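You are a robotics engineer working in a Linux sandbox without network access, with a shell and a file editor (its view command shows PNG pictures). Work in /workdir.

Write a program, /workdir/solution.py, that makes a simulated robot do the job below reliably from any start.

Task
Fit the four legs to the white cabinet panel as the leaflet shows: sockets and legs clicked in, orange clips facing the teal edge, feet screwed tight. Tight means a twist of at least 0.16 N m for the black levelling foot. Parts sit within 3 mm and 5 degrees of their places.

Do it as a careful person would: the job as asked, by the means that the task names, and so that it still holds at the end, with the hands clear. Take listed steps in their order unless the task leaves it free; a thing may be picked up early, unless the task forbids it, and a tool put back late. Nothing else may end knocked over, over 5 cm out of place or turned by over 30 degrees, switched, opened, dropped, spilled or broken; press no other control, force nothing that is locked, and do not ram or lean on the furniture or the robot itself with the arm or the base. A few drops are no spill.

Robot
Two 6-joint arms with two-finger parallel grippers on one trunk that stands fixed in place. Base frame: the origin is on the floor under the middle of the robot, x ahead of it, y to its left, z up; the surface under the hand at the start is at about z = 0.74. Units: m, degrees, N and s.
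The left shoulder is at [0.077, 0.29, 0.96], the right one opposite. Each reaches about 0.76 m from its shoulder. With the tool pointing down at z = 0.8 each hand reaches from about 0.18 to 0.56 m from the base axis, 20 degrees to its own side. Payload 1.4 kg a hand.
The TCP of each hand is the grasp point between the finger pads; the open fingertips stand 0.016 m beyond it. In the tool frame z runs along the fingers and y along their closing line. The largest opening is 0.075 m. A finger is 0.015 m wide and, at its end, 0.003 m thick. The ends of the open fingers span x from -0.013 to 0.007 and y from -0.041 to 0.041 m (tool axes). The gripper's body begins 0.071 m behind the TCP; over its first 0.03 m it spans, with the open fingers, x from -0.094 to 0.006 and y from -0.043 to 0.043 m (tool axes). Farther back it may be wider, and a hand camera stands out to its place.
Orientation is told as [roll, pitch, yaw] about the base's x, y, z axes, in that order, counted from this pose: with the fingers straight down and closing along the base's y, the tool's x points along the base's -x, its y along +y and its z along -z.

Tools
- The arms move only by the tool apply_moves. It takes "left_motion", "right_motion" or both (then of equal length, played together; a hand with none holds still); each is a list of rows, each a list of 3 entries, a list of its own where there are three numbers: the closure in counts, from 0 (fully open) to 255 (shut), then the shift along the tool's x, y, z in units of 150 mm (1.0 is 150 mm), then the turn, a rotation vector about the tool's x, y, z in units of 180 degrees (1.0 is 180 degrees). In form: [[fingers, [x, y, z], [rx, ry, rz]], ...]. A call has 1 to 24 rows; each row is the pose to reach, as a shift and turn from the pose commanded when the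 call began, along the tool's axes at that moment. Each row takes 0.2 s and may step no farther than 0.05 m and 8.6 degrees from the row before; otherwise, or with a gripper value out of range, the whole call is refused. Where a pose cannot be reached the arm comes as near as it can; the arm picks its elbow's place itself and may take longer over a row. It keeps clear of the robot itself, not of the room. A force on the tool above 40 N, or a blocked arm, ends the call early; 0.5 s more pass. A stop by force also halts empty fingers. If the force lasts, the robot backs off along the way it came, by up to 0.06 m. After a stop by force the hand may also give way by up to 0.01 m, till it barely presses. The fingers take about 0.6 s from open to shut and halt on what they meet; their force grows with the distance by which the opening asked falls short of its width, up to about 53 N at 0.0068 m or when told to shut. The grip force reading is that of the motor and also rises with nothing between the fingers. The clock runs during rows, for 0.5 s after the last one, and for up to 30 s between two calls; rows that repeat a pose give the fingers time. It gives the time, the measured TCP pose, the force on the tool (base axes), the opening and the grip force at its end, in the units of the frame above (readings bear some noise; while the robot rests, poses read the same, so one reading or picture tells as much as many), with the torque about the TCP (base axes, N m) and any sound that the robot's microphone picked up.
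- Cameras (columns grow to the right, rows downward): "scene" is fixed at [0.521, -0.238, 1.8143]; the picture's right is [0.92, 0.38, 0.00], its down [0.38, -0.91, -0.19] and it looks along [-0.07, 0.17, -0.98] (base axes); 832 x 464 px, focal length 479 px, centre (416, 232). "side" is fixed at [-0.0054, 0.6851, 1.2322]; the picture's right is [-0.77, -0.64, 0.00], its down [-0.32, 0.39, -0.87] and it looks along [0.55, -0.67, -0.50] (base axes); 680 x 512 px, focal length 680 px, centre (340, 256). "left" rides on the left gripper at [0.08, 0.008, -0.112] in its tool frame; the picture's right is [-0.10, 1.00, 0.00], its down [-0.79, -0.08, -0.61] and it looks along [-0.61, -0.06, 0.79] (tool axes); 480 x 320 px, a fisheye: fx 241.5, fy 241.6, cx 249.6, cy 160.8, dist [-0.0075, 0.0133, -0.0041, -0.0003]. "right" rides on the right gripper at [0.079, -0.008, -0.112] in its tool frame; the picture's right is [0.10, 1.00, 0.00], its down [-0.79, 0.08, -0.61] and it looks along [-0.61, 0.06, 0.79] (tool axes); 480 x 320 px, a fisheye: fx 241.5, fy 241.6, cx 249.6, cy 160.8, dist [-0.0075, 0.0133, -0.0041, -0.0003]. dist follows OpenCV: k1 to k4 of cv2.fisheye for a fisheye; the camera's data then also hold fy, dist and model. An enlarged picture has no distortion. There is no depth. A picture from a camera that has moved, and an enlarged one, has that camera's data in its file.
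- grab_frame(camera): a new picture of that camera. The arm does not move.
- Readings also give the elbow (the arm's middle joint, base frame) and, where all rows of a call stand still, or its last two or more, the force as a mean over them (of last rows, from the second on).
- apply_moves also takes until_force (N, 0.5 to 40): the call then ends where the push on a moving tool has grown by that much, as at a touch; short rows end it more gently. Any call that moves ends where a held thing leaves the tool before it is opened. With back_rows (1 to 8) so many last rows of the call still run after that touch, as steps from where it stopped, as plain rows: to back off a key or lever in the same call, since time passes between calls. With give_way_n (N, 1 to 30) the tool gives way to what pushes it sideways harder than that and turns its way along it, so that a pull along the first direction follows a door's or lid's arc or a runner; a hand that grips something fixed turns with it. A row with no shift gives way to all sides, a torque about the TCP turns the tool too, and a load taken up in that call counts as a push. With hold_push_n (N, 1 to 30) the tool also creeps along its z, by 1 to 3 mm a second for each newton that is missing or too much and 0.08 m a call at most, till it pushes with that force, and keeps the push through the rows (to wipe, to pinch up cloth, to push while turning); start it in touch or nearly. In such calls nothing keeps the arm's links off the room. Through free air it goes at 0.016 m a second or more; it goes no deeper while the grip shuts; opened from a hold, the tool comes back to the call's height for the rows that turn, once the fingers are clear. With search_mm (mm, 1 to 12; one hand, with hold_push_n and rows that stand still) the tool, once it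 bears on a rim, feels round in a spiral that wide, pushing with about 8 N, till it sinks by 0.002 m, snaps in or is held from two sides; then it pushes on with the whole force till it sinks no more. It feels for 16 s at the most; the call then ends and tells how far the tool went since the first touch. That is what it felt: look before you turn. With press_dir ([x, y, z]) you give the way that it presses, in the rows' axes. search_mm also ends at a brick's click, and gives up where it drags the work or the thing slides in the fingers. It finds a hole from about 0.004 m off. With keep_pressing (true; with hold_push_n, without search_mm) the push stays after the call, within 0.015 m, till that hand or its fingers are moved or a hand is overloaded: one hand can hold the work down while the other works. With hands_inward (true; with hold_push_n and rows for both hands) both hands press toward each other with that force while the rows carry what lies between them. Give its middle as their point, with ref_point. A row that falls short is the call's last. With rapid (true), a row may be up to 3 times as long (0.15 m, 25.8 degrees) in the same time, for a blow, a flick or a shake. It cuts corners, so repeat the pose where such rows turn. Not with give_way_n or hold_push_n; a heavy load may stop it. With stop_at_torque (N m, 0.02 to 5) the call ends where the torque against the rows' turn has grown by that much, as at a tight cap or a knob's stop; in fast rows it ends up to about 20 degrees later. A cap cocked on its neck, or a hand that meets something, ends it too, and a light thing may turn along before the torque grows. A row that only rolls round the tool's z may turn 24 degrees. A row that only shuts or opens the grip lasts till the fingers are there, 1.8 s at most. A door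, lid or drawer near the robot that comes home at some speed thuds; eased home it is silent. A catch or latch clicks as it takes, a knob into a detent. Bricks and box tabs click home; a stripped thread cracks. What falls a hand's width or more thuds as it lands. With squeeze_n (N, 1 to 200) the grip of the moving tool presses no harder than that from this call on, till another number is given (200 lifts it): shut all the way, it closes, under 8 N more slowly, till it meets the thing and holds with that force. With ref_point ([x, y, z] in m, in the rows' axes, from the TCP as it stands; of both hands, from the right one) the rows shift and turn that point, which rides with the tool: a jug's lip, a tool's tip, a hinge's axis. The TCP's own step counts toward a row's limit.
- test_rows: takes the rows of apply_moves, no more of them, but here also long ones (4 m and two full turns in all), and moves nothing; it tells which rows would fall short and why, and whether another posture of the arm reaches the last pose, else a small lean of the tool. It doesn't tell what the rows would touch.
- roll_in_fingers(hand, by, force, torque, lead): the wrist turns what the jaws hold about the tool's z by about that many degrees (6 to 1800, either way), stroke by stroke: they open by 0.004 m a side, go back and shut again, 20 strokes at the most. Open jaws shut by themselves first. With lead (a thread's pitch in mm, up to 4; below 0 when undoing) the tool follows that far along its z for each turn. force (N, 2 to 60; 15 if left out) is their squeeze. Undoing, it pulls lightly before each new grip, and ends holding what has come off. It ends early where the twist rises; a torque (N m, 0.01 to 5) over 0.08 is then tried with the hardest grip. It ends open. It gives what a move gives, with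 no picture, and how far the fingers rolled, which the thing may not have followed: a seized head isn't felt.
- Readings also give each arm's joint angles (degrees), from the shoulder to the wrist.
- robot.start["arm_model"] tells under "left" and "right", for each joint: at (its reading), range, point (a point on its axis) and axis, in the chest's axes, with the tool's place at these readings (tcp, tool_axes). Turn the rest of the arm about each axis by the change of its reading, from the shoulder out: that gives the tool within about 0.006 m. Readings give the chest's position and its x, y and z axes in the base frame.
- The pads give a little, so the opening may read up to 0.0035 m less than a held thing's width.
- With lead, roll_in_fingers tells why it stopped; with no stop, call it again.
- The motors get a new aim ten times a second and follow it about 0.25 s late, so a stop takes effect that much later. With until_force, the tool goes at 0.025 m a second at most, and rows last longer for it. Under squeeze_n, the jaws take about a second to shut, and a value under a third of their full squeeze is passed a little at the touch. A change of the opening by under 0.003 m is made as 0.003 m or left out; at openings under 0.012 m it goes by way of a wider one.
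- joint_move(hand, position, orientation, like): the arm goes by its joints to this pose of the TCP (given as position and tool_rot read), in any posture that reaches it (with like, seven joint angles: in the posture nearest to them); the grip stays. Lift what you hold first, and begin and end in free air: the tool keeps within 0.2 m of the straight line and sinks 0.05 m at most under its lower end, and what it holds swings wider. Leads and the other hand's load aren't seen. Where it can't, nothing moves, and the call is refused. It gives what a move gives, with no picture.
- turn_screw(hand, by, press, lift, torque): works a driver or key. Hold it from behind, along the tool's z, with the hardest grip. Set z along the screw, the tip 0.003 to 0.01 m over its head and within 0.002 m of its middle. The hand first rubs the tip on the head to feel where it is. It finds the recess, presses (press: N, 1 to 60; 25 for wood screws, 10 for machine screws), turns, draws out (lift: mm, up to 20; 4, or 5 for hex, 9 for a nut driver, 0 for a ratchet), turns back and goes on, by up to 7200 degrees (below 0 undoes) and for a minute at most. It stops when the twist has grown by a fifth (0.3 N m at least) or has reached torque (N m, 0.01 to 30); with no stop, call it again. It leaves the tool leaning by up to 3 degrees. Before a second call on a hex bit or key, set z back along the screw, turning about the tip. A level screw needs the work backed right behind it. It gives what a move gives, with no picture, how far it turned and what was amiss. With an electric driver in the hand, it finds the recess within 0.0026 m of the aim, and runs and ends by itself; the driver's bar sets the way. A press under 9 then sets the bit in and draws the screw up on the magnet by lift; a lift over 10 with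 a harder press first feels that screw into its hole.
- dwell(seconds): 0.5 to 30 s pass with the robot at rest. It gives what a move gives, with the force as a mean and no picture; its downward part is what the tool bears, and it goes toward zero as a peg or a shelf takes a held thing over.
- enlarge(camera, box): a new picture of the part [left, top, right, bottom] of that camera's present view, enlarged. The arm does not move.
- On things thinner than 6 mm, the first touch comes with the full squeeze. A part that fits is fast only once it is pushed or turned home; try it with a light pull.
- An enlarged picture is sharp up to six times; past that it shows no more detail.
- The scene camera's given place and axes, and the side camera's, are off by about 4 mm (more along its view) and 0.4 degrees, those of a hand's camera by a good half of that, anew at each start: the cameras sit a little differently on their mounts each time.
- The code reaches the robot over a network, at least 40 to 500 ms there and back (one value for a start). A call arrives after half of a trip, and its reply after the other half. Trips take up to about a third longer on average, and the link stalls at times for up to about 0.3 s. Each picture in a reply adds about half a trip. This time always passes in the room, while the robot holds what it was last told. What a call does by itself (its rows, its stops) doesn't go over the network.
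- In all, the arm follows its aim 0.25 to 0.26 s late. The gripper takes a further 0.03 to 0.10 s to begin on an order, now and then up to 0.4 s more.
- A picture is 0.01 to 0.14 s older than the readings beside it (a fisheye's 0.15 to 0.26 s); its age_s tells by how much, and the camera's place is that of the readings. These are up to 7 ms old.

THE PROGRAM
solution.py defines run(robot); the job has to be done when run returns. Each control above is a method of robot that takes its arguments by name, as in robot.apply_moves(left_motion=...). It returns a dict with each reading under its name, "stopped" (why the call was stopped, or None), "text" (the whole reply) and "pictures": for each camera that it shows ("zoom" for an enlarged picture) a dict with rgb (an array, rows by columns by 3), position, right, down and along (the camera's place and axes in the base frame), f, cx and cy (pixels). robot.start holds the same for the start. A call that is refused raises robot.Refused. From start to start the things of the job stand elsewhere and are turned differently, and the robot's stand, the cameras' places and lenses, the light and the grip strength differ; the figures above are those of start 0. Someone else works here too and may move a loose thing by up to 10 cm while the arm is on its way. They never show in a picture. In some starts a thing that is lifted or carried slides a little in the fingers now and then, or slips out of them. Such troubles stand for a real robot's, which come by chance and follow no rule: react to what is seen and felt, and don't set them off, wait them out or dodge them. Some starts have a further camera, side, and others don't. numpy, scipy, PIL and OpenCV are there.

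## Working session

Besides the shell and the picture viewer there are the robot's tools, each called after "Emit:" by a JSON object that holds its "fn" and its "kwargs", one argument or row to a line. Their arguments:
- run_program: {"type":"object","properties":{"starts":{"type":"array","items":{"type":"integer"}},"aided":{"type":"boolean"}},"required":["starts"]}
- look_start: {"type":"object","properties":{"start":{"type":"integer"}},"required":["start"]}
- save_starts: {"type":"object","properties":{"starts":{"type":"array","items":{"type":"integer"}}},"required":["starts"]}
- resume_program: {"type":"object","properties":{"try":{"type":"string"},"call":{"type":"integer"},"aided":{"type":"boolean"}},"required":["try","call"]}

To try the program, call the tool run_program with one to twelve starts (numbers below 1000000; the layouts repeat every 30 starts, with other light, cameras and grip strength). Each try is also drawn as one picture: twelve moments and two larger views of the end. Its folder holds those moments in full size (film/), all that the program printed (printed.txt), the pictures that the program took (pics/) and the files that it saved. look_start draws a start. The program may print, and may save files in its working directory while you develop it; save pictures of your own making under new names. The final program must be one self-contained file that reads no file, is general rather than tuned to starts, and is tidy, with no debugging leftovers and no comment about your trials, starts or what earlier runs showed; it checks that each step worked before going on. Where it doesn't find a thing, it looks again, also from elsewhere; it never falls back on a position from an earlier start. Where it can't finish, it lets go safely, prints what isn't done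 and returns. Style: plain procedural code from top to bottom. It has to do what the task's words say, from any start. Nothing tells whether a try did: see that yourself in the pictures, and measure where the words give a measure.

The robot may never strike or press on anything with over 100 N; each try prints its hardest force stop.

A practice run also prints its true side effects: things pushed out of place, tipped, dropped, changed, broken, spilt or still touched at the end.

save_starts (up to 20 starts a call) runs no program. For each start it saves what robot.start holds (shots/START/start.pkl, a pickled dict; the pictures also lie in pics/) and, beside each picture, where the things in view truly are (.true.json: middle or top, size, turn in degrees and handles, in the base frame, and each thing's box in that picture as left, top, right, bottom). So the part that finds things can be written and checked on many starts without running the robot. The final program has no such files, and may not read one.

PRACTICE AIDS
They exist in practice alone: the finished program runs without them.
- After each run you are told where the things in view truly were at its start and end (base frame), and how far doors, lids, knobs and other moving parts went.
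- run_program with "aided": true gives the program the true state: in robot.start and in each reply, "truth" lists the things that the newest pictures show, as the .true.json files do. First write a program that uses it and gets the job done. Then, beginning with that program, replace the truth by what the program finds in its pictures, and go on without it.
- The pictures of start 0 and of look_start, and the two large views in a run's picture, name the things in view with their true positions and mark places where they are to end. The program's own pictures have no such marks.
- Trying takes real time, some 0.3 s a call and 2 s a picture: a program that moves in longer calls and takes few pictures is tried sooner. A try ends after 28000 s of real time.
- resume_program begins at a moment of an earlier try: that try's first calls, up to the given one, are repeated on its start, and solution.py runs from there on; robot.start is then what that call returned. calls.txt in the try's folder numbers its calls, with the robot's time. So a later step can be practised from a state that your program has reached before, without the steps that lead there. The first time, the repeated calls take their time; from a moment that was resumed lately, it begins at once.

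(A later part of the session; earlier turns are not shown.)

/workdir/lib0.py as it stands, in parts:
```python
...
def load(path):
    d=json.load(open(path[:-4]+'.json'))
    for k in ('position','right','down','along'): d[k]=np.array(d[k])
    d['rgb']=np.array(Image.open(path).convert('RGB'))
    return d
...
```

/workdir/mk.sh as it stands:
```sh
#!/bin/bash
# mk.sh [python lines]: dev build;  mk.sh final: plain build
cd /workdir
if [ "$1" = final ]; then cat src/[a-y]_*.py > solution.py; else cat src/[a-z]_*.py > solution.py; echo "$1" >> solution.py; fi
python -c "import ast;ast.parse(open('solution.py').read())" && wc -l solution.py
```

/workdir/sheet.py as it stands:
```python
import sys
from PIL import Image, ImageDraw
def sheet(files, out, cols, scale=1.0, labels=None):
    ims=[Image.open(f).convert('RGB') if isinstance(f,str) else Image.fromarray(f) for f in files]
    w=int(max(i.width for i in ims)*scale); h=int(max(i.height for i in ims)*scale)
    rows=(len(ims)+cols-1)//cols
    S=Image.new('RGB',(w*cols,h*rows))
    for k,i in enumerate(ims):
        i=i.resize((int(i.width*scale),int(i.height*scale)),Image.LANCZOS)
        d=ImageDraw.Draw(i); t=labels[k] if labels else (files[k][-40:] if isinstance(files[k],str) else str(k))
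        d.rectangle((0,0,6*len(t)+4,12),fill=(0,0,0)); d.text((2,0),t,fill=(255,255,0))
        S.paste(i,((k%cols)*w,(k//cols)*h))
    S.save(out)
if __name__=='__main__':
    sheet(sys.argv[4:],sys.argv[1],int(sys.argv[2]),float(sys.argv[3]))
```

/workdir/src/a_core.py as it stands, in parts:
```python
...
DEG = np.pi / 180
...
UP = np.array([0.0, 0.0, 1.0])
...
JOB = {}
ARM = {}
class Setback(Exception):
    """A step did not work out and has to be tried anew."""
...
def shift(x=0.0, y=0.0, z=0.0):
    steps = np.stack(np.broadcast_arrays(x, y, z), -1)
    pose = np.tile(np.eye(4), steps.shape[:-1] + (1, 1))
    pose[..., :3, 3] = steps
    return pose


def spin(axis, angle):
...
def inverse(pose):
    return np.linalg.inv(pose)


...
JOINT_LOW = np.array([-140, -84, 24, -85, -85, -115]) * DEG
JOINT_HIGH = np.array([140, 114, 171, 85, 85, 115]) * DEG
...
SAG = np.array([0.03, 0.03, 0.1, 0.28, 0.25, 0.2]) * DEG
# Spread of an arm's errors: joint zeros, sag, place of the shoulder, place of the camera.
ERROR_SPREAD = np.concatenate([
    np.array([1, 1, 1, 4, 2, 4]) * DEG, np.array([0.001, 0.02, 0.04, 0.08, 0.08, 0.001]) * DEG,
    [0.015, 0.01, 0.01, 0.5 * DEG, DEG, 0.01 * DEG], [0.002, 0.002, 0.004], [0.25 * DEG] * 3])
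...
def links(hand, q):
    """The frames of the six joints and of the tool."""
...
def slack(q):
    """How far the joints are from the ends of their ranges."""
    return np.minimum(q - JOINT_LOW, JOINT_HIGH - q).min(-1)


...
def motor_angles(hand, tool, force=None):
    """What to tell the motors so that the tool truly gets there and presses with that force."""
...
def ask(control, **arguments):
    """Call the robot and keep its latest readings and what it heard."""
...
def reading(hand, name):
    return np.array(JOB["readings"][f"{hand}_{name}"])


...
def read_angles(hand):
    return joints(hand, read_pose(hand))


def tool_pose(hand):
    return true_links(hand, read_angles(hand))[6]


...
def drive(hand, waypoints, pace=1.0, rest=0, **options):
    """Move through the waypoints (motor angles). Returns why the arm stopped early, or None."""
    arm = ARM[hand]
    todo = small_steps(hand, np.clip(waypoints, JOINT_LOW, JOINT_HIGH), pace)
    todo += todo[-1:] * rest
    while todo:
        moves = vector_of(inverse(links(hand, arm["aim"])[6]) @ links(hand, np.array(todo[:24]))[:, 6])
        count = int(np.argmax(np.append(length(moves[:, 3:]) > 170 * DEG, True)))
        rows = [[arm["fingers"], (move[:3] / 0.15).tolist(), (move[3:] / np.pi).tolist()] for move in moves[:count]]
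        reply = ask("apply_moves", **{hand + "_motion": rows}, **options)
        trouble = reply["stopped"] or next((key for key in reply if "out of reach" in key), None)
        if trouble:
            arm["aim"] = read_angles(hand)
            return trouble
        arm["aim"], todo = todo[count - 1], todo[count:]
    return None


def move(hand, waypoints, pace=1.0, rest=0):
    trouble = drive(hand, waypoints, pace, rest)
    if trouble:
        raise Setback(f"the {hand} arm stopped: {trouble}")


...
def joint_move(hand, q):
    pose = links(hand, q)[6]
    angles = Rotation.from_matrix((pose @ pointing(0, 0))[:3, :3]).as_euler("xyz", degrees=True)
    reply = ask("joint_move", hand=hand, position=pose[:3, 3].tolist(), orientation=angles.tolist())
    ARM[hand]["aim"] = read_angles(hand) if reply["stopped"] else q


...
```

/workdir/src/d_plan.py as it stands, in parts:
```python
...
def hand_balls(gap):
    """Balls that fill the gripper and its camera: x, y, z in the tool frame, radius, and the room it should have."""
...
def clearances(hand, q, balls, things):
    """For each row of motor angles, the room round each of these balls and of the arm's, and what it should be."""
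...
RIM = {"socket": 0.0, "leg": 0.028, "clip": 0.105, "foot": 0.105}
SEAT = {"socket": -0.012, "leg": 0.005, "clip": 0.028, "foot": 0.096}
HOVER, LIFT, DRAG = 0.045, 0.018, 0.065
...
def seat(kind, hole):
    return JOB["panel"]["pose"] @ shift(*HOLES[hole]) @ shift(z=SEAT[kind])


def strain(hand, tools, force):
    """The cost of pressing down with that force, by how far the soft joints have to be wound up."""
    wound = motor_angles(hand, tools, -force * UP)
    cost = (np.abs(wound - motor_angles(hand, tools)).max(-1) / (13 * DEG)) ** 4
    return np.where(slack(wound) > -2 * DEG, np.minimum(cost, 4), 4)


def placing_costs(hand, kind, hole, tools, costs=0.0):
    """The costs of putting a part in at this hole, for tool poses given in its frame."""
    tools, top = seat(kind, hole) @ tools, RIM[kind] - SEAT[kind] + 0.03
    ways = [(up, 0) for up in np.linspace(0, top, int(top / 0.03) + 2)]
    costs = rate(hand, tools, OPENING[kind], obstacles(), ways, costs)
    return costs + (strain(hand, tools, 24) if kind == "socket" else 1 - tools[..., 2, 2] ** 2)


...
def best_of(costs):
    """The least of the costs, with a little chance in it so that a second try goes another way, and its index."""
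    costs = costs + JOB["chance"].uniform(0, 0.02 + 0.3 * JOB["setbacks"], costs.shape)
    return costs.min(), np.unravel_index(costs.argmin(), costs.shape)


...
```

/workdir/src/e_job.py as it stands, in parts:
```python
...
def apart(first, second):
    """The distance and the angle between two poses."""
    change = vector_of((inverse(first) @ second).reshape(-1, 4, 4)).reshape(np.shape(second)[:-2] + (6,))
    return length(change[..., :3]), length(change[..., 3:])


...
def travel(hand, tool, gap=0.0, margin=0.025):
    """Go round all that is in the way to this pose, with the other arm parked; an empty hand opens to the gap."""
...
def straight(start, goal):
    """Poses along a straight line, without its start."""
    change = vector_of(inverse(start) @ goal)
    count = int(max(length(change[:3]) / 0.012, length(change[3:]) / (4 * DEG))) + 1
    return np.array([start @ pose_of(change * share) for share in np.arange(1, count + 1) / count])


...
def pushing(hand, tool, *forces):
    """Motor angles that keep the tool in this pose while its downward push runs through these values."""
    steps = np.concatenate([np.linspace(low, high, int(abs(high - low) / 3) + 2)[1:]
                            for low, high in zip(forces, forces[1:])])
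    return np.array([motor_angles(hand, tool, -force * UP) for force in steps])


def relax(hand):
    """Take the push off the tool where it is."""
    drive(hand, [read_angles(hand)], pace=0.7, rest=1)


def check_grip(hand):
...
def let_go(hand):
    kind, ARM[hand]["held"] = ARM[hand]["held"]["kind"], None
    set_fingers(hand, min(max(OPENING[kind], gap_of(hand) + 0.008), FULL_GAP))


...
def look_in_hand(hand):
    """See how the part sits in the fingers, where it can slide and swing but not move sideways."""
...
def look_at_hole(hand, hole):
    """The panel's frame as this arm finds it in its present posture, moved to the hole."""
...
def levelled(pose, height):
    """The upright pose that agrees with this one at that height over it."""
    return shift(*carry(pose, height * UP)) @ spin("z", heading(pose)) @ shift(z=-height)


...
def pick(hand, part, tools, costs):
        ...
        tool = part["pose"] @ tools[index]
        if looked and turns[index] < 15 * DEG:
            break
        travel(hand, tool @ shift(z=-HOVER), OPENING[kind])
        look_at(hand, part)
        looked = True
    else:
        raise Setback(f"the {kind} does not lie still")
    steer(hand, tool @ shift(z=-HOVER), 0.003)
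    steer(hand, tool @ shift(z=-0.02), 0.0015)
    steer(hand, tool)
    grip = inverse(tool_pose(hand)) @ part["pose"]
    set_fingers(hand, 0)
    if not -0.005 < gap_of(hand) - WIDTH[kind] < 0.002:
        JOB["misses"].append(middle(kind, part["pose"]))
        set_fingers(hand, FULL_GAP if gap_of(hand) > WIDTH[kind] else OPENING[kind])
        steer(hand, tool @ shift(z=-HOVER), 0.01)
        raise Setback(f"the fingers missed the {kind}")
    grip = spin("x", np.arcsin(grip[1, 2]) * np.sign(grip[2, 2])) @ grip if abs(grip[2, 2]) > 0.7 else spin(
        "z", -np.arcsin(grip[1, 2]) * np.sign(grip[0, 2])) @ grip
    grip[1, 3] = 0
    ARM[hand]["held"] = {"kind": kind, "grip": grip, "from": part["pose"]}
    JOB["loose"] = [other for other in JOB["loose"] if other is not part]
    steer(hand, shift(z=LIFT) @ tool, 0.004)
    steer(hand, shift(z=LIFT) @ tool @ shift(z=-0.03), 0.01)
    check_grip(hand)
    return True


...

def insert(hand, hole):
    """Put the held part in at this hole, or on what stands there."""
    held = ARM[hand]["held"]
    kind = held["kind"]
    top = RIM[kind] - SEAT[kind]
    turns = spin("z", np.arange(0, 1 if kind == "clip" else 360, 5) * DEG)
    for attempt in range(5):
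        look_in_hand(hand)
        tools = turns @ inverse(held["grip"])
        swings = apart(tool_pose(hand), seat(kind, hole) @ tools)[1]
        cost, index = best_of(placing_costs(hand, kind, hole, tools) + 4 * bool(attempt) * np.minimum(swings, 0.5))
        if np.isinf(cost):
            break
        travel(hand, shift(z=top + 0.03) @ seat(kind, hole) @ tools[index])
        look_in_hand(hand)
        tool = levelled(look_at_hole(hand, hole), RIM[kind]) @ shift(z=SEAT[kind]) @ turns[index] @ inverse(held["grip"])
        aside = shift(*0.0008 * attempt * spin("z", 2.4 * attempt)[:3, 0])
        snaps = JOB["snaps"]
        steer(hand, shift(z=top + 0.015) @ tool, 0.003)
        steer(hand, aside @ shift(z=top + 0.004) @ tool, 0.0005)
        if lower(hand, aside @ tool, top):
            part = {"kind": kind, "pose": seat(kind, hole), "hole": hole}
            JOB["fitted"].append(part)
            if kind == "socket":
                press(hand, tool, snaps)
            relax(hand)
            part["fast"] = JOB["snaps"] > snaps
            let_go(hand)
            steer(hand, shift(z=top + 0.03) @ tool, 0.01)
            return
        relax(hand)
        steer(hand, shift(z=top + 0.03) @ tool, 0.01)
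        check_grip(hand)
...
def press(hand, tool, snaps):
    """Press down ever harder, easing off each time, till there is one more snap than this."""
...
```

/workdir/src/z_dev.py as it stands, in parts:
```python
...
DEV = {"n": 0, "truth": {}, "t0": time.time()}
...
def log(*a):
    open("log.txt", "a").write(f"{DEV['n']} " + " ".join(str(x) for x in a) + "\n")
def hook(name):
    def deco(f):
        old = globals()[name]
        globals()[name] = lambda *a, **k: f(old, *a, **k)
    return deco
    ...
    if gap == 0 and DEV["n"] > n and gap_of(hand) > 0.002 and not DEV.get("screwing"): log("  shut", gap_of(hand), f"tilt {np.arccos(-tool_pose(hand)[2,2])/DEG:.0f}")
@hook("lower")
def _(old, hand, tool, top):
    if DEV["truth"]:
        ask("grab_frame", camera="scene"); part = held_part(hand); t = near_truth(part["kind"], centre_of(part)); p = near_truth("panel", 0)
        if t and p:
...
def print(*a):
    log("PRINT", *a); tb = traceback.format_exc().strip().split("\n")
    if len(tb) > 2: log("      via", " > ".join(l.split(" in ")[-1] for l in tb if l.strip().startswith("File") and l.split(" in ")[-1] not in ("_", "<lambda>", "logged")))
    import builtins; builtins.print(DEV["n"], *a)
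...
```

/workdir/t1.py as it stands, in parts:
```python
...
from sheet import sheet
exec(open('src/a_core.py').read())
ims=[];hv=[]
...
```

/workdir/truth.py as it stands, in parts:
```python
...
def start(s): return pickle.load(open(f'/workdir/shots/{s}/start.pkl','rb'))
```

Emit:
{"fn": "resume_program", "kwargs": {
  "try": "runs/020_start0",
  "call": 53
}}

```text
start 0: the program ran to its end; ended at 240 s after 100 calls; force stops 0; side effects: none; picture: runs/023_start0/film.png
truly, at the start (base frame, m): white cabinet panel middle [0.452, -0.03, 0.749], turned -90.0 degrees; orange plinth clip middle [0.747, 0.214, 0.748], turned -70.0 degrees; orange plinth clip middle [0.66, -0.362, 0.748], turned -156.0 degrees; black leg socket middle [0.421, 0.191, 0.764], turned -82.0 degrees; grey cabinet leg middle [0.302, 0.321, 0.756], turned 141.0 degrees; black levelling foot middle [0.542, 0.313, 0.757], turned -110.0 degrees; black leg socket middle [0.44, -0.247, 0.764], turned -90.0 degrees; grey cabinet leg middle [0.34, -0.398, 0.756], turned -73.0 degrees; black levelling foot middle [0.268, -0.184, 0.757], turned 81.0 degrees; black leg socket middle [0.573, 0.201, 0.76], turned -158.0 degrees; grey cabinet leg middle [0.304, 0.194, 0.756], turned -56.0 degrees; black levelling foot middle [0.274, 0.101, 0.757], turned 166.0 degrees; black leg socket middle [0.584, -0.243, 0.76], turned -147.0 degrees; grey cabinet leg middle [0.473, -0.359, 0.756], turned -105.0 degrees; black levelling foot middle [0.327, -0.294, 0.757], turned -22.0 degrees; socket rack middle [0.485, -0.247, 0.748], turned -90.0 degrees
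truly, at the end (base frame, m): white cabinet panel middle [0.452, -0.03, 0.749], turned -90.0 degrees; orange plinth clip middle [0.747, 0.214, 0.748], turned -70.0 degrees; orange plinth clip middle [0.66, -0.362, 0.748], turned -156.0 degrees; black leg socket middle [0.421, 0.191, 0.764], turned -82.0 degrees; grey cabinet leg middle [0.302, 0.321, 0.756], turned 141.0 degrees; black levelling foot middle [0.542, 0.313, 0.757], turned -110.0 degrees; black leg socket middle [0.44, -0.247, 0.764], turned -90.0 degrees; grey cabinet leg middle [0.34, -0.398, 0.756], turned -73.0 degrees; black levelling foot middle [0.268, -0.184, 0.757], turned 81.0 degrees; black leg socket middle [0.573, 0.201, 0.76], turned -158.0 degrees; grey cabinet leg middle [0.304, 0.194, 0.756], turned -56.0 degrees; black levelling foot middle [0.274, 0.101, 0.757], turned 166.0 degrees; black leg socket middle [0.584, -0.243, 0.76], turned -147.0 degrees; grey cabinet leg middle [0.473, -0.359, 0.756], turned -105.0 degrees; black levelling foot middle [0.327, -0.294, 0.757], turned -22.0 degrees; socket rack middle [0.466, 0.197, 0.748], turned -82.0 degrees
```

```bash
cd /workdir; cut -c1-200 runs/023_start0/log.txt
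```

```text
63 roll [0.   0.   0.   0.   0.   0.03] 1 mean [-0.07  0.12  0.07 -0.    0.   -0.  ] std [0.06 0.22 0.1  0.   0.   0.  ]
69 roll [0.  0.  0.  0.  0.  0.1] 1 mean [-0.18  0.03  0.03 -0.01 -0.    0.03] std [0.41 0.16 0.38 0.01 0.05 0.07]
75 roll [0.  0.  0.  0.  0.  0.3] 1 mean [ 0.13  0.12  0.19 -0.01 -0.    0.3 ] std [1.43 0.36 1.07 0.08 0.15 0.25]
81 roll [0. 0. 0. 0. 0. 1.] 1 mean [ 0.06  0.22 -0.   -0.03  0.04  1.  ] std [0.76 0.63 0.52 0.08 0.1  0.17]
87 roll [0. 0. 0. 0. 0. 3.] 1 mean [-0.14  0.11  0.01  0.01 -0.01  2.97] std [0.57 0.27 0.55 0.09 0.14 0.17]
93 roll [0.  0.  0.  0.  0.  0.3] 12 mean [ 0.09 -0.1  -0.03 -0.01  0.03  0.33] std [0.61 0.6  0.54 0.06 0.07 0.14]
99 z [ 0.   0.  -0.1  0.   0.   0. ] 1 mean [ 0.   -0.   -0.04  0.    0.    0.  ] std [0.11 0.11 0.07 0.   0.   0.  ]
105 z [ 0.   0.  -0.3  0.   0.   0. ] 1 mean [-0.02  0.06 -0.05  0.    0.    0.  ] std [0.15 0.21 0.1  0.   0.   0.  ]
111 z [ 0.  0. -1.  0.  0.  0.] 1 mean [ 0.12 -0.   -0.62  0.02  0.03  0.01] std [0.53 0.21 0.53 0.04 0.13 0.03]
117 z [ 0.  0. -3.  0.  0.  0.] 1 mean [-0.03 -0.   -3.17 -0.   -0.03  0.04] std [0.67 0.55 1.08 0.06 0.2  0.05]
123 z [0. 0. 1. 0. 0. 0.] 12 mean [-0.34 -0.16  0.01 -0.01 -0.07  0.  ] std [0.48 0.48 0.26 0.03 0.1  0.08]
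129 z [0. 0. 3. 0. 0. 0.] 12 mean [-0.01 -0.05  2.98 -0.01  0.02 -0.03] std [0.49 0.56 0.79 0.05 0.14 0.03]
135 x [0.1 0.  0.  0.  0.  0. ] 1 mean [ 0.19 -0.01  0.15 -0.    0.    0.  ] std [0.41 0.09 0.23 0.02 0.07 0.07]
141 x [0.3 0.  0.  0.  0.  0. ] 1 mean [ 0.26 -0.12  0.15  0.02  0.03  0.01] std [0.58 0.33 0.31 0.04 0.07 0.02]
147 x [1. 0. 0. 0. 0. 0.] 1 mean [ 1.18 -0.29  0.5  -0.    0.05  0.01] std [0.77 0.34 1.03 0.06 0.11 0.02]
153 x [3. 0. 0. 0. 0. 0.] 1 mean [ 3.09  0.1  -0.1  -0.02  0.   -0.02] std [0.59 0.31 0.2  0.04 0.08 0.03]
153 END t 61
```

```bash
cd /workdir; ./mk.sh '
def script():
    np.set_printoptions(precision=2); F=np.array([0.17,0.55,0.45,0.4,0.3,0.25])*DEG; res={}
    for hand in HANDS:
        s=1 if hand=="left" else -1
        for p,az,tilt in (((0.5,0.08,0.87),-10,25),((0.38,0.1,0.87),60,45),((0.3,0.3,0.87),0,0)):
            base=shift(p[0],s*p[1],p[2])@pointing(s*az*DEG,tilt*DEG)
            if slack(motor_angles(hand,base))<5*DEG: log("skip",hand,p); continue
            travel(hand,base)
            for slope,k in ((0,1),(3,0.7),(8,0.7),(3,1.1)):
                for d in ((0,0,-0.015),(0,0,-0.025),(0.003,0.003,-0.025),(0,0,0)):
                    tool=shift(*d)@base; e=[]
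                    for n in range(3):
                        q=read_angles(hand); wanted=motor_angles(hand,straight(tool_pose(hand),tool)); lag=ARM[hand]["aim"]-q
                        move(hand,wanted+np.clip(lag+slope*(wanted-q),np.minimum(lag,-k*F),np.maximum(lag,k*F)),rest=1)
                        e.append(apart(tool_pose(hand),tool)[0]*1000)
                    res.setdefault((slope,k),[]).append(e)
    for key,e in res.items(): e=np.array(e); log(key,"mean",e.mean(0),"max",e.max(0),"second leg",e[1::4].mean(0))
DEV.update(resume="/workdir/runs/020_start0/state_0053.pkl",script=script)'
```

```text
1779 solution.py
```

Emit:
{"fn": "resume_program", "kwargs": {
  "try": "runs/020_start0",
  "call": 53
}}

```text
start 0: the program ran to its end; ended at 386 s after 250 calls; force stops 0; side effects: none; picture: runs/024_start0/film.png
truly, at the start (base frame, m): white cabinet panel middle [0.452, -0.03, 0.749], turned -90.0 degrees; orange plinth clip middle [0.747, 0.214, 0.748], turned -70.0 degrees; orange plinth clip middle [0.66, -0.362, 0.748], turned -156.0 degrees; black leg socket middle [0.421, 0.191, 0.764], turned -82.0 degrees; grey cabinet leg middle [0.302, 0.321, 0.756], turned 141.0 degrees; black levelling foot middle [0.542, 0.313, 0.757], turned -110.0 degrees; black leg socket middle [0.44, -0.247, 0.764], turned -90.0 degrees; grey cabinet leg middle [0.34, -0.398, 0.756], turned -73.0 degrees; black levelling foot middle [0.268, -0.184, 0.757], turned 81.0 degrees; black leg socket middle [0.573, 0.201, 0.76], turned -158.0 degrees; grey cabinet leg middle [0.304, 0.194, 0.756], turned -56.0 degrees; black levelling foot middle [0.274, 0.101, 0.757], turned 166.0 degrees; black leg socket middle [0.584, -0.243, 0.76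], turned -147.0 degrees; grey cabinet leg middle [0.473, -0.359, 0.756], turned -105.0 degrees; black levelling foot middle [0.327, -0.294, 0.757], turned -22.0 degrees; socket rack middle [0.485, -0.247, 0.748], turned -90.0 degrees
truly, at the end (base frame, m): white cabinet panel middle [0.452, -0.03, 0.749], turned -90.0 degrees; orange plinth clip middle [0.747, 0.214, 0.748], turned -70.0 degrees; orange plinth clip middle [0.66, -0.362, 0.748], turned -156.0 degrees; black leg socket middle [0.421, 0.191, 0.764], turned -82.0 degrees; grey cabinet leg middle [0.302, 0.321, 0.756], turned 141.0 degrees; black levelling foot middle [0.542, 0.313, 0.757], turned -110.0 degrees; black leg socket middle [0.44, -0.247, 0.764], turned -90.0 degrees; grey cabinet leg middle [0.34, -0.398, 0.756], turned -73.0 degrees; black levelling foot middle [0.268, -0.184, 0.757], turned 81.0 degrees; black leg socket middle [0.573, 0.201, 0.76], turned -158.0 degrees; grey cabinet leg middle [0.304, 0.194, 0.756], turned -56.0 degrees; black levelling foot middle [0.274, 0.101, 0.757], turned 166.0 degrees; black leg socket middle [0.584, -0.243, 0.76], turned -147.0 degrees; grey cabinet leg middle [0.473, -0.359, 0.756], turned -105.0 degrees; black levelling foot middle [0.327, -0.294, 0.757], turned -22.0 degrees; socket rack middle [0.485, -0.247, 0.748], turned -90.0 degrees
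```

```bash
cd /workdir; cut -c1-200 runs/024_start0/log.txt
```

```text
254 skip right (0.38, 0.1, 0.87)
303 (0, 1) mean [2.72 1.38 1.69] max [5.8  3.14 6.33] second leg [2.38 0.95 0.92]
303 (3, 0.7) mean [1.76 1.82 1.15] max [3.77 4.17 2.87] second leg [2.1  2.25 1.63]
303 (8, 0.7) mean [1.91 1.29 1.58] max [4.49 3.29 3.8 ] second leg [1.93 1.24 1.76]
303 (3, 1.1) mean [2.99 2.18 1.6 ] max [5.23 3.83 4.2 ] second leg [4.06 2.33 1.29]
303 END t 126
```

```bash
cd /workdir; cd runs/020_start0; python ../../sheet.py /workdir/v/s.png 3 1.0 z_0074_hand.jpg z_0075_hole.jpg z_0108_hand.jpg z_0109_hole.jpg z_0144_hand.jpg z_0145_hole.jpg; cat pics/*.json 2>/dev/null | head -c 600
```

```text
{"position": [0.2267, 0.1355, 1.1164], "right": [0.1047, 0.9945, 0.0047], "down": [0.7996, -0.087, 0.5942], "along": [0.5914, -0.0584, -0.8043], "f": 241.5, "cx": 249.6, "cy": 160.8, "fy": 241.6, "dist": [-0.0075, 0.0133, -0.0041, -0.0003], "model": "fisheye", "age_s": 0.228}{"position": [0.2261, -0.146, 1.0708], "right": [-0.0949, 0.9955, 0.012], "down": [0.7844, 0.0674, 0.6167], "along": [0.6131, 0.068, -0.7871], "f": 241.5, "cx": 249.6, "cy": 160.8, "fy": 241.6, "dist": [-0.0075, 0.0133, -0.0041, -0.0003], "model": "fisheye", "age_s": 0.255}{"position": [0.521, -0.238, 1.8143], "right": [0.
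```

View /workdir/v/s.png

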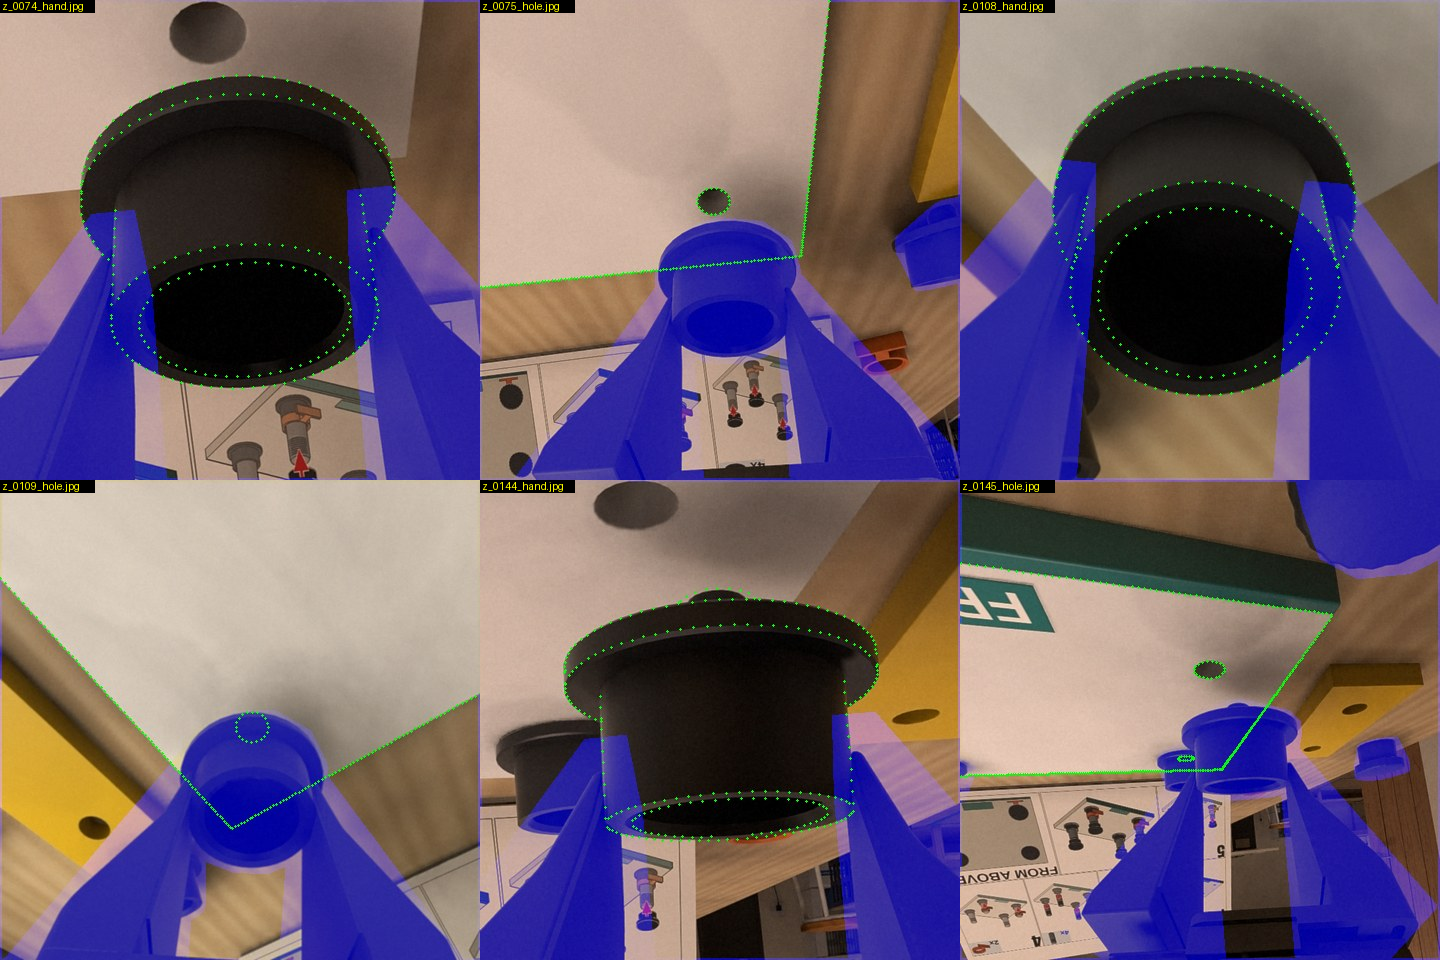

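```bash
cd /workdir; python - <<'E'
exec(open('/workdir/offl.py').read())
np.set_printoptions(precision=1)
v,things,T,S=pickle.load(open('runs/020_start0/z_0246_hole.pkl','rb')); JOB.update(S['JOB'],readings=S['readings']); ARM.update(S['ARM'])
h='right'; tool=shift(z=-0.036)@tool_pose(h); print(tool[:3,3]*1000,tool[:3,2],tool[:3,0])
for f in (0,10,18,22,26):
    q=motor_angles(h,tool,-f*UP); L=links(h,q); print(f,q/DEG,L[6,:3,3]*1000,L[4,:3,3]*1000,L[3,:3,3]*1000)
    body=[t for t in JOB['fixtures'] if t['kind'] in('beam','shoulder','mast')]
    e=ARM[h]['errors']; ARM[h]['errors']=e*0
    room,w=clearances(h,q[None],hand_balls(0.044),body); ARM[h]['errors']=e; print('   room',room.min()*1000,hand_balls(0.044)[min(room.argmin(),len(hand_balls(0.044))-1)]*1000,room.argmin())
E
```

```text
[ 381.6 -137.4  783.7] [ 0.6 -0.3 -0.7] [-0.7  0.3 -0.7]
0 [ 39.   23.  130.8   2.3  34.2  56.5] [ 376.9 -124.4  787.6] [ 304.8 -101.7  942.1] [ 281.5 -120.6 1009.7]
   room 55.00000000000001 [  87.4   16.  -105.8    6.     9. ] 83
10 [ 39.   25.4 132.6   5.9  30.4  56.5] [ 344.2 -137.5  760.6] [ 294.2 -110.3  922.9] [ 278.1 -123.3  993.9]
   room 29.483690109951063 [  97.2  -16.  -118.4    6.     9. ] 79
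18 [ 39.   27.3 134.    8.7  27.5  56.5] [ 316.4 -149.1  742.7] [ 284.9 -117.8  908.9] [ 274.9 -126.   981.8]
   room 7.424981008107572 [  97.2  -16.  -118.4    6.     9. ] 79
22 [ 39.   28.3 134.7  10.1  26.   56.5] [ 302.  -155.3  735.1] [ 280.1 -121.8  902.4] [ 273.1 -127.4  975.9]
   room -3.3097490448547267 [  97.2  -16.  -118.4    6.     9. ] 79
26 [ 39.   29.2 135.4  11.5  24.5  56.4] [ 287.4 -161.5  728.4] [ 275.1 -125.8  896.2] [ 271.2 -129.   970.1]
   room -6.826965207449959 [  97.2  -16.  -118.4    6.     9. ] 79
```

```bash
cd /workdir; cat > ed.py <<'E'
import re
def sub(path, old, new, count=1):
    path='/workdir/src/'+path; s=open(path).read()
    assert s.count(old)>=1, (path, old[:60]); assert count!=1 or s.count(old)==1, ('many',old[:60])
    open(path,'w').write(s.replace(old,new))
def func(path, name, new):
    path='/workdir/src/'+path; s=open(path).read()
    m=re.search(r'^def '+name+r'\(.*?(?=\n\n\n|\n?\Z)', s, re.S|re.M); assert m, name
    s=s[:m.start()]+new.strip('\n')+s[m.end():] if new.strip() else s[:m.start()]+s[m.end()+3:]
    open(path,'w').write(s)
E
python - <<'E'
import sys; sys.path.insert(0,'/workdir')
from ed import *
sub('a_core.py','''        trouble = reply["stopped"] or next((key for key in reply if "out of reach" in key), None)
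        if trouble:
            arm["aim"] = read_angles(hand)
            return trouble
''','''        if reply["stopped"]:
            arm["aim"] = read_angles(hand)
            return reply["stopped"]
        if any("out of reach" in key for key in reply):
            joint_move(hand, np.clip(read_angles(hand), JOINT_LOW + DEG / 4, JOINT_HIGH - DEG / 4))
            return "out of reach"
''')
sub('a_core.py','''# Spread of an arm's''','''FRICTION = np.array([0.12, 0.38, 0.3, 0.28, 0.2, 0.17]) * DEG
# Spread of an arm's''')
func('d_plan.py','strain','''
def strain(hand, tools, force):
    """The cost of pressing down with that force, by how far the soft joints have to be wound up.

    The robot refuses an aim that lies in its own body, even if the hand never gets there.
    """
    wound = motor_angles(hand, tools, -force * UP)
    cost = (np.abs(wound - motor_angles(hand, tools)).max(-1) / (13 * DEG)) ** 4
    body = [thing for thing in JOB["fixtures"] if thing["kind"] in ("beam", "mast", "shoulder")]
    room = clearances(hand, wound.reshape(-1, 6), hand_balls(0.04)[-35:], body)[0].min(1).reshape(cost.shape)
    return np.where((slack(wound) > -2 * DEG) & (room > 0.015), np.minimum(cost, 4), 5)
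''')
func('e_job.py','steer','''
def steer(hand, tool, tolerance=0.0012):
    """Go straight to a pose near by, making up for the joints' friction till the tool is that near."""
    for _ in range(4):
        q, wanted = read_angles(hand), motor_angles(hand, straight(tool_pose(hand), tool))
        if slack(wanted).min() < -2 * DEG:
            raise Setback(f"the {hand} arm does not reach there")
        lag = np.clip(ARM[hand]["aim"] - q, -1.2 * DEG, 1.2 * DEG)
        move(hand, wanted + np.clip(lag + 3 * (wanted - q), np.minimum(lag, -FRICTION), np.maximum(lag, FRICTION)), rest=1)
        if apart(tool_pose(hand), tool)[0] < tolerance:
            return
    if apart(tool_pose(hand), tool)[0] > tolerance + 0.006:
        raise Setback(f"the {hand} hand is held up")
''')
func('e_job.py','insert','''
def insert(hand, hole):
    """Put the held part in at this hole, or on what stands there."""
    held, snaps = ARM[hand]["held"], JOB["snaps"]
    kind = held["kind"]
    top = RIM[kind] - SEAT[kind]
    turns = spin("z", np.arange(0, 1 if kind == "clip" else 360, 5) * DEG)
    look_in_hand(hand)
    for attempt in range(3):
        tools = turns @ inverse(held["grip"])
        cost, index = best_of(placing_costs(hand, kind, hole, tools))
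        if np.isinf(cost):
            break
        travel(hand, shift(z=top + 0.03) @ seat(kind, hole) @ tools[index])
        look_in_hand(hand)
        tool = levelled(look_at_hole(hand, hole), RIM[kind]) @ shift(z=SEAT[kind]) @ turns[index] @ inverse(held["grip"])
        steer(hand, shift(z=top + 0.015) @ tool, 0.006)
        for peck in range(7):
            aside = shift(*0.0013 * np.sqrt(peck) * spin("z", 2.4 * peck + attempt)[:3, 0])
            if enters(hand, aside @ shift(z=top) @ tool):
                return settle(hand, hole, tool, snaps)
        steer(hand, shift(z=top + 0.03) @ tool, 0.01)
        check_grip(hand)
    raise Setback(f"the {kind} does not go in")
''')
func('e_job.py','lower','''
def enters(hand, tool):
    """Set the held part on the rim, where the tool has this pose, and push lightly. Returns whether it sinks."""
    force = 8 if ARM[hand]["held"]["kind"] == "socket" else 2.5
    steer(hand, shift(z=0.004) @ tool)
    lag = ARM[hand]["aim"] - motor_angles(hand, shift(z=0.004) @ tool)
    move(hand, lag + [motor_angles(hand, shift(z=0.002) @ tool), motor_angles(hand, tool), *pushing(hand, tool, 0, 1, force)],
         0.5, rest=2)
    if tool_pose(hand)[2, 3] < tool[2, 3] - 0.003:
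        return True
    relax(hand)
    return False


def settle(hand, hole, tool, snaps):
    """Bring the part that has just entered down to its seat, where the tool has this pose, and let go of it."""
    kind = ARM[hand]["held"]["kind"]
    top = RIM[kind] - SEAT[kind]
    if kind == "socket":
        press(hand, tool, snaps)
    else:
        for level in np.linspace(top, 0, int(top / 0.025) + 2)[1:]:
            steer(hand, shift(z=max(level, 0.008 * (kind == "leg"))) @ tool, 0.008)
    relax(hand)
    JOB["fitted"].append({"kind": kind, "pose": seat(kind, hole), "hole": hole, "fast": JOB["snaps"] > snaps})
    let_go(hand)
    steer(hand, shift(z=top + 0.03) @ tool, 0.012)
''')
sub('e_job.py','''    steer(hand, tool @ shift(z=-HOVER), 0.003)
    steer(hand, tool @ shift(z=-0.02), 0.0015)
    steer(hand, tool)
''','''    if apart(tool_pose(hand), tool @ shift(z=-HOVER))[1] > 3 * DEG:
        steer(hand, tool @ shift(z=-HOVER), 0.005)
    steer(hand, tool @ shift(z=-0.02), 0.002)
    steer(hand, tool, 0.0015)
''')
sub('e_job.py',"steer(hand, shift(z=LIFT) @ tool, 0.004)","steer(hand, shift(z=LIFT) @ tool, 0.007)")
sub('z_dev.py','''@hook("lower")
def _(old, hand, tool, top):
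    if DEV["truth"]:
        ask("grab_frame", camera="scene"); part''','''@hook("enters")
def _(old, hand, tool):
    r = old(hand, tool); log("  enters", r, (tool_pose(hand)[:3, 3] - tool[:3, 3]) * 1000, f"tilt {np.arccos(-tool[2,2])/DEG:.0f}"); return r
@hook("settle")
def _(old, hand, hole, tool, snaps):
    DEV["seat"] = tool; old(hand, hole, tool, snaps); DEV["seat"] = None
@hook("let_go")
def _(old, hand):
    if DEV.get("seat") is not None: log("  seated", (tool_pose(hand)[:3, 3] - DEV["seat"][:3, 3]) * 1000)
    old(hand)
def unused(hand, tool, top):
    if DEV["truth"]:
        ask("grab_frame", camera="scene"); part''')
E
./mk.sh 'DEV.update(resume="/workdir/runs/020_start0/state_0053.pkl")'
```

```text
1775 solution.py
```

Emit:
{"fn": "resume_program", "kwargs": {
  "try": "runs/020_start0",
  "call": 53,
  "aided": true
}}

```text
start 0: the program ran to its end; ended at 762 s after 418 calls; force stops 4, the hardest at 44 N; side effects: none; picture: runs/025_start0/film.png
truly, at the start (base frame, m): white cabinet panel middle [0.452, -0.03, 0.749], turned -90.0 degrees; orange plinth clip middle [0.747, 0.214, 0.748], turned -70.0 degrees; orange plinth clip middle [0.66, -0.362, 0.748], turned -156.0 degrees; black leg socket middle [0.421, 0.191, 0.764], turned -82.0 degrees; grey cabinet leg middle [0.302, 0.321, 0.756], turned 141.0 degrees; black levelling foot middle [0.542, 0.313, 0.757], turned -110.0 degrees; black leg socket middle [0.44, -0.247, 0.764], turned -90.0 degrees; grey cabinet leg middle [0.34, -0.398, 0.756], turned -73.0 degrees; black levelling foot middle [0.268, -0.184, 0.757], turned 81.0 degrees; black leg socket middle [0.573, 0.201, 0.76], turned -158.0 degrees; grey cabinet leg middle [0.304, 0.194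, 0.756], turned -56.0 degrees; black levelling foot middle [0.274, 0.101, 0.757], turned 166.0 degrees; black leg socket middle [0.584, -0.243, 0.76], turned -147.0 degrees; grey cabinet leg middle [0.473, -0.359, 0.756], turned -105.0 degrees; black levelling foot middle [0.327, -0.294, 0.757], turned -22.0 degrees; socket rack middle [0.485, -0.247, 0.748], turned -90.0 degrees
truly, at the end (base frame, m): white cabinet panel middle [0.452, -0.03, 0.749], turned -90.0 degrees; orange plinth clip middle [0.747, 0.214, 0.748], turned -70.0 degrees; orange plinth clip middle [0.66, -0.362, 0.748], turned -156.0 degrees; black leg socket middle [0.53, 0.075, 0.766], turned 89.0 degrees; grey cabinet leg middle [0.3, 0.323, 0.756], turned 141.0 degrees; black levelling foot middle [0.542, 0.313, 0.757], turned -110.0 degrees; black leg socket middle [0.53, -0.135, 0.767], turned -110.0 degrees; grey cabinet leg middle [0.34, -0.398, 0.756], turned -73.0 degrees; black levelling foot middle [0.268, -0.184, 0.757], turned 81.0 degrees; black leg socket middle [0.316, 0.138, 0.766], turned -97.0 degrees; grey cabinet leg middle [0.269, 0.244, 0.756], turned -56.0 degrees; black levelling foot middle [0.274, 0.101, 0.757], turned 166.0 degrees; black leg socket middle [0.584, -0.243, 0.76], turned -147.0 degrees; grey cabinet leg middle [0.473, -0.359, 0.756], turned -105.0 degrees; black levelling foot middle [0.327, -0.294, 0.757], turned -22.0 degrees; shelf pin box middle [0.324, -0.668, 0.903], turned -86.0 degrees
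196 Setback: the socket does not go in.
335 Setback: the socket does not click in.
364 Setback: the socket does not click in.
381 Setback: the left hand is held up.
408 Setback: the socket does not click in.
435 Setback: the socket does not click in.
462 Setback: the socket does not click in.
```

```bash
cd /workdir; grep -v "   push" runs/025_start0/log.txt | cut -c1-170 | head -230
```

```text
53 STEP ('socket', 0) t 0
53  plan left 0.5 [425.7 189.7 763.2] tilt 3 
59   look_at share 1.00 found 114 moved [ 2.6 -2.7  0.5] 3deg err[ 3.6 -1.2 -0.3] tilt 0/0
63   shut 0.0423 tilt 23
66   in_hand share 0.99 found 71 moved [-0.6 -0.9  0. ] [-0.1 -0.   0. ] err[ 4.  -1.2 -0.1] tilt 1/1
68   in_hand share 1.00 found 71 moved [-0.2  0.1 -0. ] [ 0.   0.1 -0. ] err[ 2.9 -3.2  0.2] tilt 0/0
69   at_hole share 1.00 found 76 moved [ 1.  -3.3  0.2] [ 0.2  0.  -0.1]
76   enters False [-4.7  1.4 -0.7] tilt 23
80   enters False [-2.4  1.3 -1.1] tilt 23
85   enters False [-2.5  2.1 -1.3] tilt 23
90   enters False [-3.7  3.  -0.3] tilt 23
96   enters False [-4.   1.6 -0.9] tilt 23
101   enters False [-2.   1.  -1.8] tilt 23
107   enters False [-4.5  2.6 -0.7] tilt 23
110   in_hand share 1.00 found 70 moved [ 0.  -0.2 -0.4] [ 0.  -0.1 -0. ] err[ 2.9 -2.6 -0.3] tilt 0/0
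111   at_hole share 0.99 found 119 moved [ 0.9 -2.   0.1] [0.1 0.2 0.2]
118   enters False [-2.3  0.6 -0.4] tilt 23
123   enters False [-2.4  0.8 -0.8] tilt 23
129   enters False [-2.7  0.   0.2] tilt 23
135   enters False [-2.5  2.3  0.1] tilt 23
141   enters False [-4.3  2.1 -0.6] tilt 23
147   enters False [-2.   1.4 -1.5] tilt 23
151   enters False [-5.7  1.3 -0.9] tilt 23
154   in_hand share 1.00 found 71 moved [ 1. -0. -1.] [-0.1  0.6  0.1] err[ 2.2 -4.6  0.2] tilt 1/1
155   at_hole share 1.00 found 106 moved [ 0.2 -3.7 -0. ] [0.2 0.  0. ]
162   enters False [-5.4  1.6  0.8] tilt 23
168   enters False [-4.4  0.9 -0.6] tilt 23
174   enters False [-4.2  0.8 -0.9] tilt 23
180   enters False [-2.3  3.  -0.3] tilt 23
185   enters False [-3.8  2.  -0.6] tilt 23
189   enters False [-3.5  1.1 -0.2] tilt 23
195   enters False [-2.8 -0.2 -0.6] tilt 23
196 PRINT Setback: the socket does not go in.
196       via persist > fit_part > insert
199   in_hand share 1.00 found 71 moved [-0.1  0.2 -0.1] [-0.   0.2  0. ] err[ 0.9 -1.6  0.3] tilt 0/0
213 survey cffffllllssss panel [458.7 -32.8] 179.8 off [ 3.7 -2.8  0. ]
213 STEP ('socket', 0) t 201
213  plan left 0.5 [419.4 -19.2 776.6] tilt 1 
216   look_at share 0.95 found 107 moved [-1.5 -2.   1.6] 1deg err[-1.8 -1.4  0.3] tilt 0/0
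223   shut 0.0417 tilt 23
226   in_hand share 0.84 found 59 moved [-0.9 -1.3  0.5] [-0.   0.2  0. ] err[-1.6 -0.2  0.1] tilt 1/0
229   in_hand share 0.99 found 68 moved [-0.3  0.5  0.3] [ 0.   0.5 -0. ] err[ 4.4 -1.5 -0.3] tilt 0/0
230   at_hole share 1.00 found 68 moved [ 2.9 -1.2  0.1] [ 0.  -0.   0.2]
236   enters False [-3.2 -0.4 -0.2] tilt 23
240   enters False [-2.3  0.6 -0.9] tilt 23
245   enters True [-1.3  0.8 -6.1] tilt 23
247    !  ['heard: snap']
248   seated [ 0.4  0.5 -0.7]
250 STEP ('socket', 1) t 251
250  plan right 0.3 [ 442.5 -249.7  763.1] tilt 1 
255   look_at share 0.99 found 97 moved [ 0.  -1.6  0.6] 1deg err[-1.2 -1.5 -0.3] tilt 2/0
262   shut 0.0428 tilt 2
265   in_hand share 1.00 found 63 moved [ 0.3  1.4 -1.1] [-0.2  1.4 -0. ] err[-0.9 -2.3 -0.2] tilt 0/0
267   in_hand share 1.00 found 65 moved [0.7 0.2 0.1] [ 0.1 -0.1 -0. ] err[-0.5 -0.1 -1.1] tilt 0/1
268   at_hole share 1.00 found 42 moved [-0.7  0.5 -0.2] [-0.1  0.   0.3]
275   enters False [-1.1 -0.8 -0.8] tilt 1
278   enters True [ 1.4 -1.6 -6.6] tilt 1
282    !  ['heard: snap']
283   seated [-0.2  0.5 -0.1]
285 STEP ('socket', 2) t 298
285  plan left 1.1 [578.  198.2 760.1] tilt 28 
289   look_at share 0.97 found 122 moved [ 4.7 -1.5 -0.2] 1deg err[ 6.  -1.5 -0.1] tilt 29/29
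295   shut 0.0426 tilt 29
299   in_hand share 1.00 found 68 moved [-1.  -0.5 -0.7] [ -1.7 -13.    1.1] err[13.3 -1.8  2.6] tilt 19/17
301   in_hand share 0.88 found 69 moved [ 4.7 -3.6  1. ] [ 0.  1. -0.] err[ 9.6 -7.3  7.5] tilt 2/2
302   at_hole share 0.78 found 107 moved [4.5 8.5 5.7] [-1.1  0.2 -0.6]
308   enters True [-7.8  7.  -8.7] tilt 33
314    ! stopped in row 12 (left hand): the force on the tool passed its limit at 40 N (the readings are from after the stop); the commanded pose is now the measured one 
315   seated [-4.6  4.   2.9]
320   at_hole share 0.99 found 82 moved [-1.9 -1.2  0.8] [ 0.2  0.  -0.2]
326   shut 0.054 tilt 2
332    ! stopped in row 11 (left hand): the force on the tool passed its limit at 44 N (the readings are from after the stop); the commanded pose is now the measured one 
335 PRINT Setback: the socket does not click in.
335       via persist > fit_part > click_in
347 survey cfffflllls panel [458.4 -32.7] 179.9 off [ 3.4 -2.7  0. ]
347 STEP ('socket', 2) t 411
349   at_hole share 0.77 found 45 moved [ 2.7  1.2 -0.5] [-0.1  0.3 -0. ]
355   shut 0.0389 tilt 1
361    ! stopped in row 13 (left hand): the arm was blocked; the commanded pose is now the measured one 
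364 PRINT Setback: the socket does not click in.
364       via persist > fit_part > click_in
375 survey cfffflllls panel [458.4 -32.7] 179.9 off [ 3.4 -2.7  0. ]
375 STEP ('socket', 2) t 468
377   at_hole share 0.92 found 76 moved [ 2.8 -0.2  0.2] [-0.1  0.2 -0. ]
381 PRINT Setback: the left hand is held up.
381       via persist > fit_part > click_in > steer
392 survey cfffflllls panel [458.4 -32.7] 179.9 off [ 3.4 -2.7  0. ]
392 STEP ('socket', 2) t 488
394   at_hole share 0.81 found 43 moved [-0.  -1.6  0.2] [ 0. -0. -0.]
399   shut 0.0045 tilt 0
402    ! stopped in row 7 (left hand): the force on the tool passed its limit at 44 N (the readings are from after the stop); the commanded pose is now the measured one 
405    ! stopped in row 12 (left hand): the force on the tool passed its limit at 41 N (the readings are from after the stop); the commanded pose is now the measured one 
408 PRINT Setback: the socket does not click in.
408       via persist > fit_part > click_in
419 survey cffffllllss panel [458.7 -32.6] 179.8 off [ 3.7 -2.6  0. ]
419 STEP ('socket', 2) t 531
421   at_hole share 1.00 found 69 moved [3.3 0.7 0.1] [-0.   0.1  0.2]
435 PRINT Setback: the socket does not click in.
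435       via persist > fit_part > click_in
446 survey cffffllllss panel [458.8 -32.8] 179.8 off [ 3.8 -2.8  0. ]
446 STEP ('socket', 2) t 572
448   at_hole share 1.00 found 101 moved [ 3.4 -1.  -0. ] [-0.   0.   0.1]
462 PRINT Setback: the socket does not click in.
462       via persist > fit_part > click_in
462 STEP () t 601
471 survey cffffllllss panel [458.9 -33. ] 179.8 off [ 3.9 -3.   0. ]
471 END t 612
```

```bash
cd /workdir; cd runs/025_start0; python ../../sheet.py /workdir/v/s.png 3 0.8 z_0289_at.jpg z_0299_hand.jpg z_0301_hand.jpg z_0302_hole.jpg z_0320_hole.jpg z_0349_hole.jpg; cd /workdir; python - <<'E'
exec(open('/workdir/offl.py').read())
np.set_printoptions(precision=1)
for f in ('0289_at','0299_hand','0301_hand','0302_hole'):
    v,things,T,S=pickle.load(open(f'runs/025_start0/z_{f}.pkl','rb')); JOB.update(S['JOB'],readings=S['readings']); ARM.update(S['ARM'])
    print(f,read_angles('left')/DEG,(ARM['left']['aim']-read_angles('left'))/DEG,reading('left','wrist_force'),tool_pose('left')[:3,3]*1000)
print(ARM['left']['errors']/ERROR_SPREAD)
E
```

```text
0289_at [-2.4 64.5 43.7 60.7 25.5 23.2] [0.4 0.6 0.1 0.5 0.2 0.7] [7.1 0.8 1.6] [575.  219.  821.3]
0299_hand [-2.7 70.4 30.8 68.8 25.4 23.1] [ 0.1  0.5 -1.5  1.   0.5  0. ] [ 1.  -0.7 -0.5] [580.7 216.1 826.2]
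0301_hand [-27.8  27.9 109.8  29.3  25.7  52.1] [ 0.   0.1 -0.9 -0.5 -0.2  0.2] [-1.6  1.4 -1.1] [377.3  78.6 816.6]
0302_hole [-27.8  27.9 109.8  29.3  25.7  52.1] [ 0.   0.1 -0.9 -0.5 -0.2  0.2] [-1.6  1.4 -1.1] [377.3  78.6 816.6]
[-0.4 -0.2 -0.9 -1.   0.3 -1.4 -0.   1.6 -1.  -0.4  0.1 -0.  -0.9  0.5 -0.5  0.2 -0.7 -0.  -0.5  2.2 -0.1  1.4  1.7  1.3]
```

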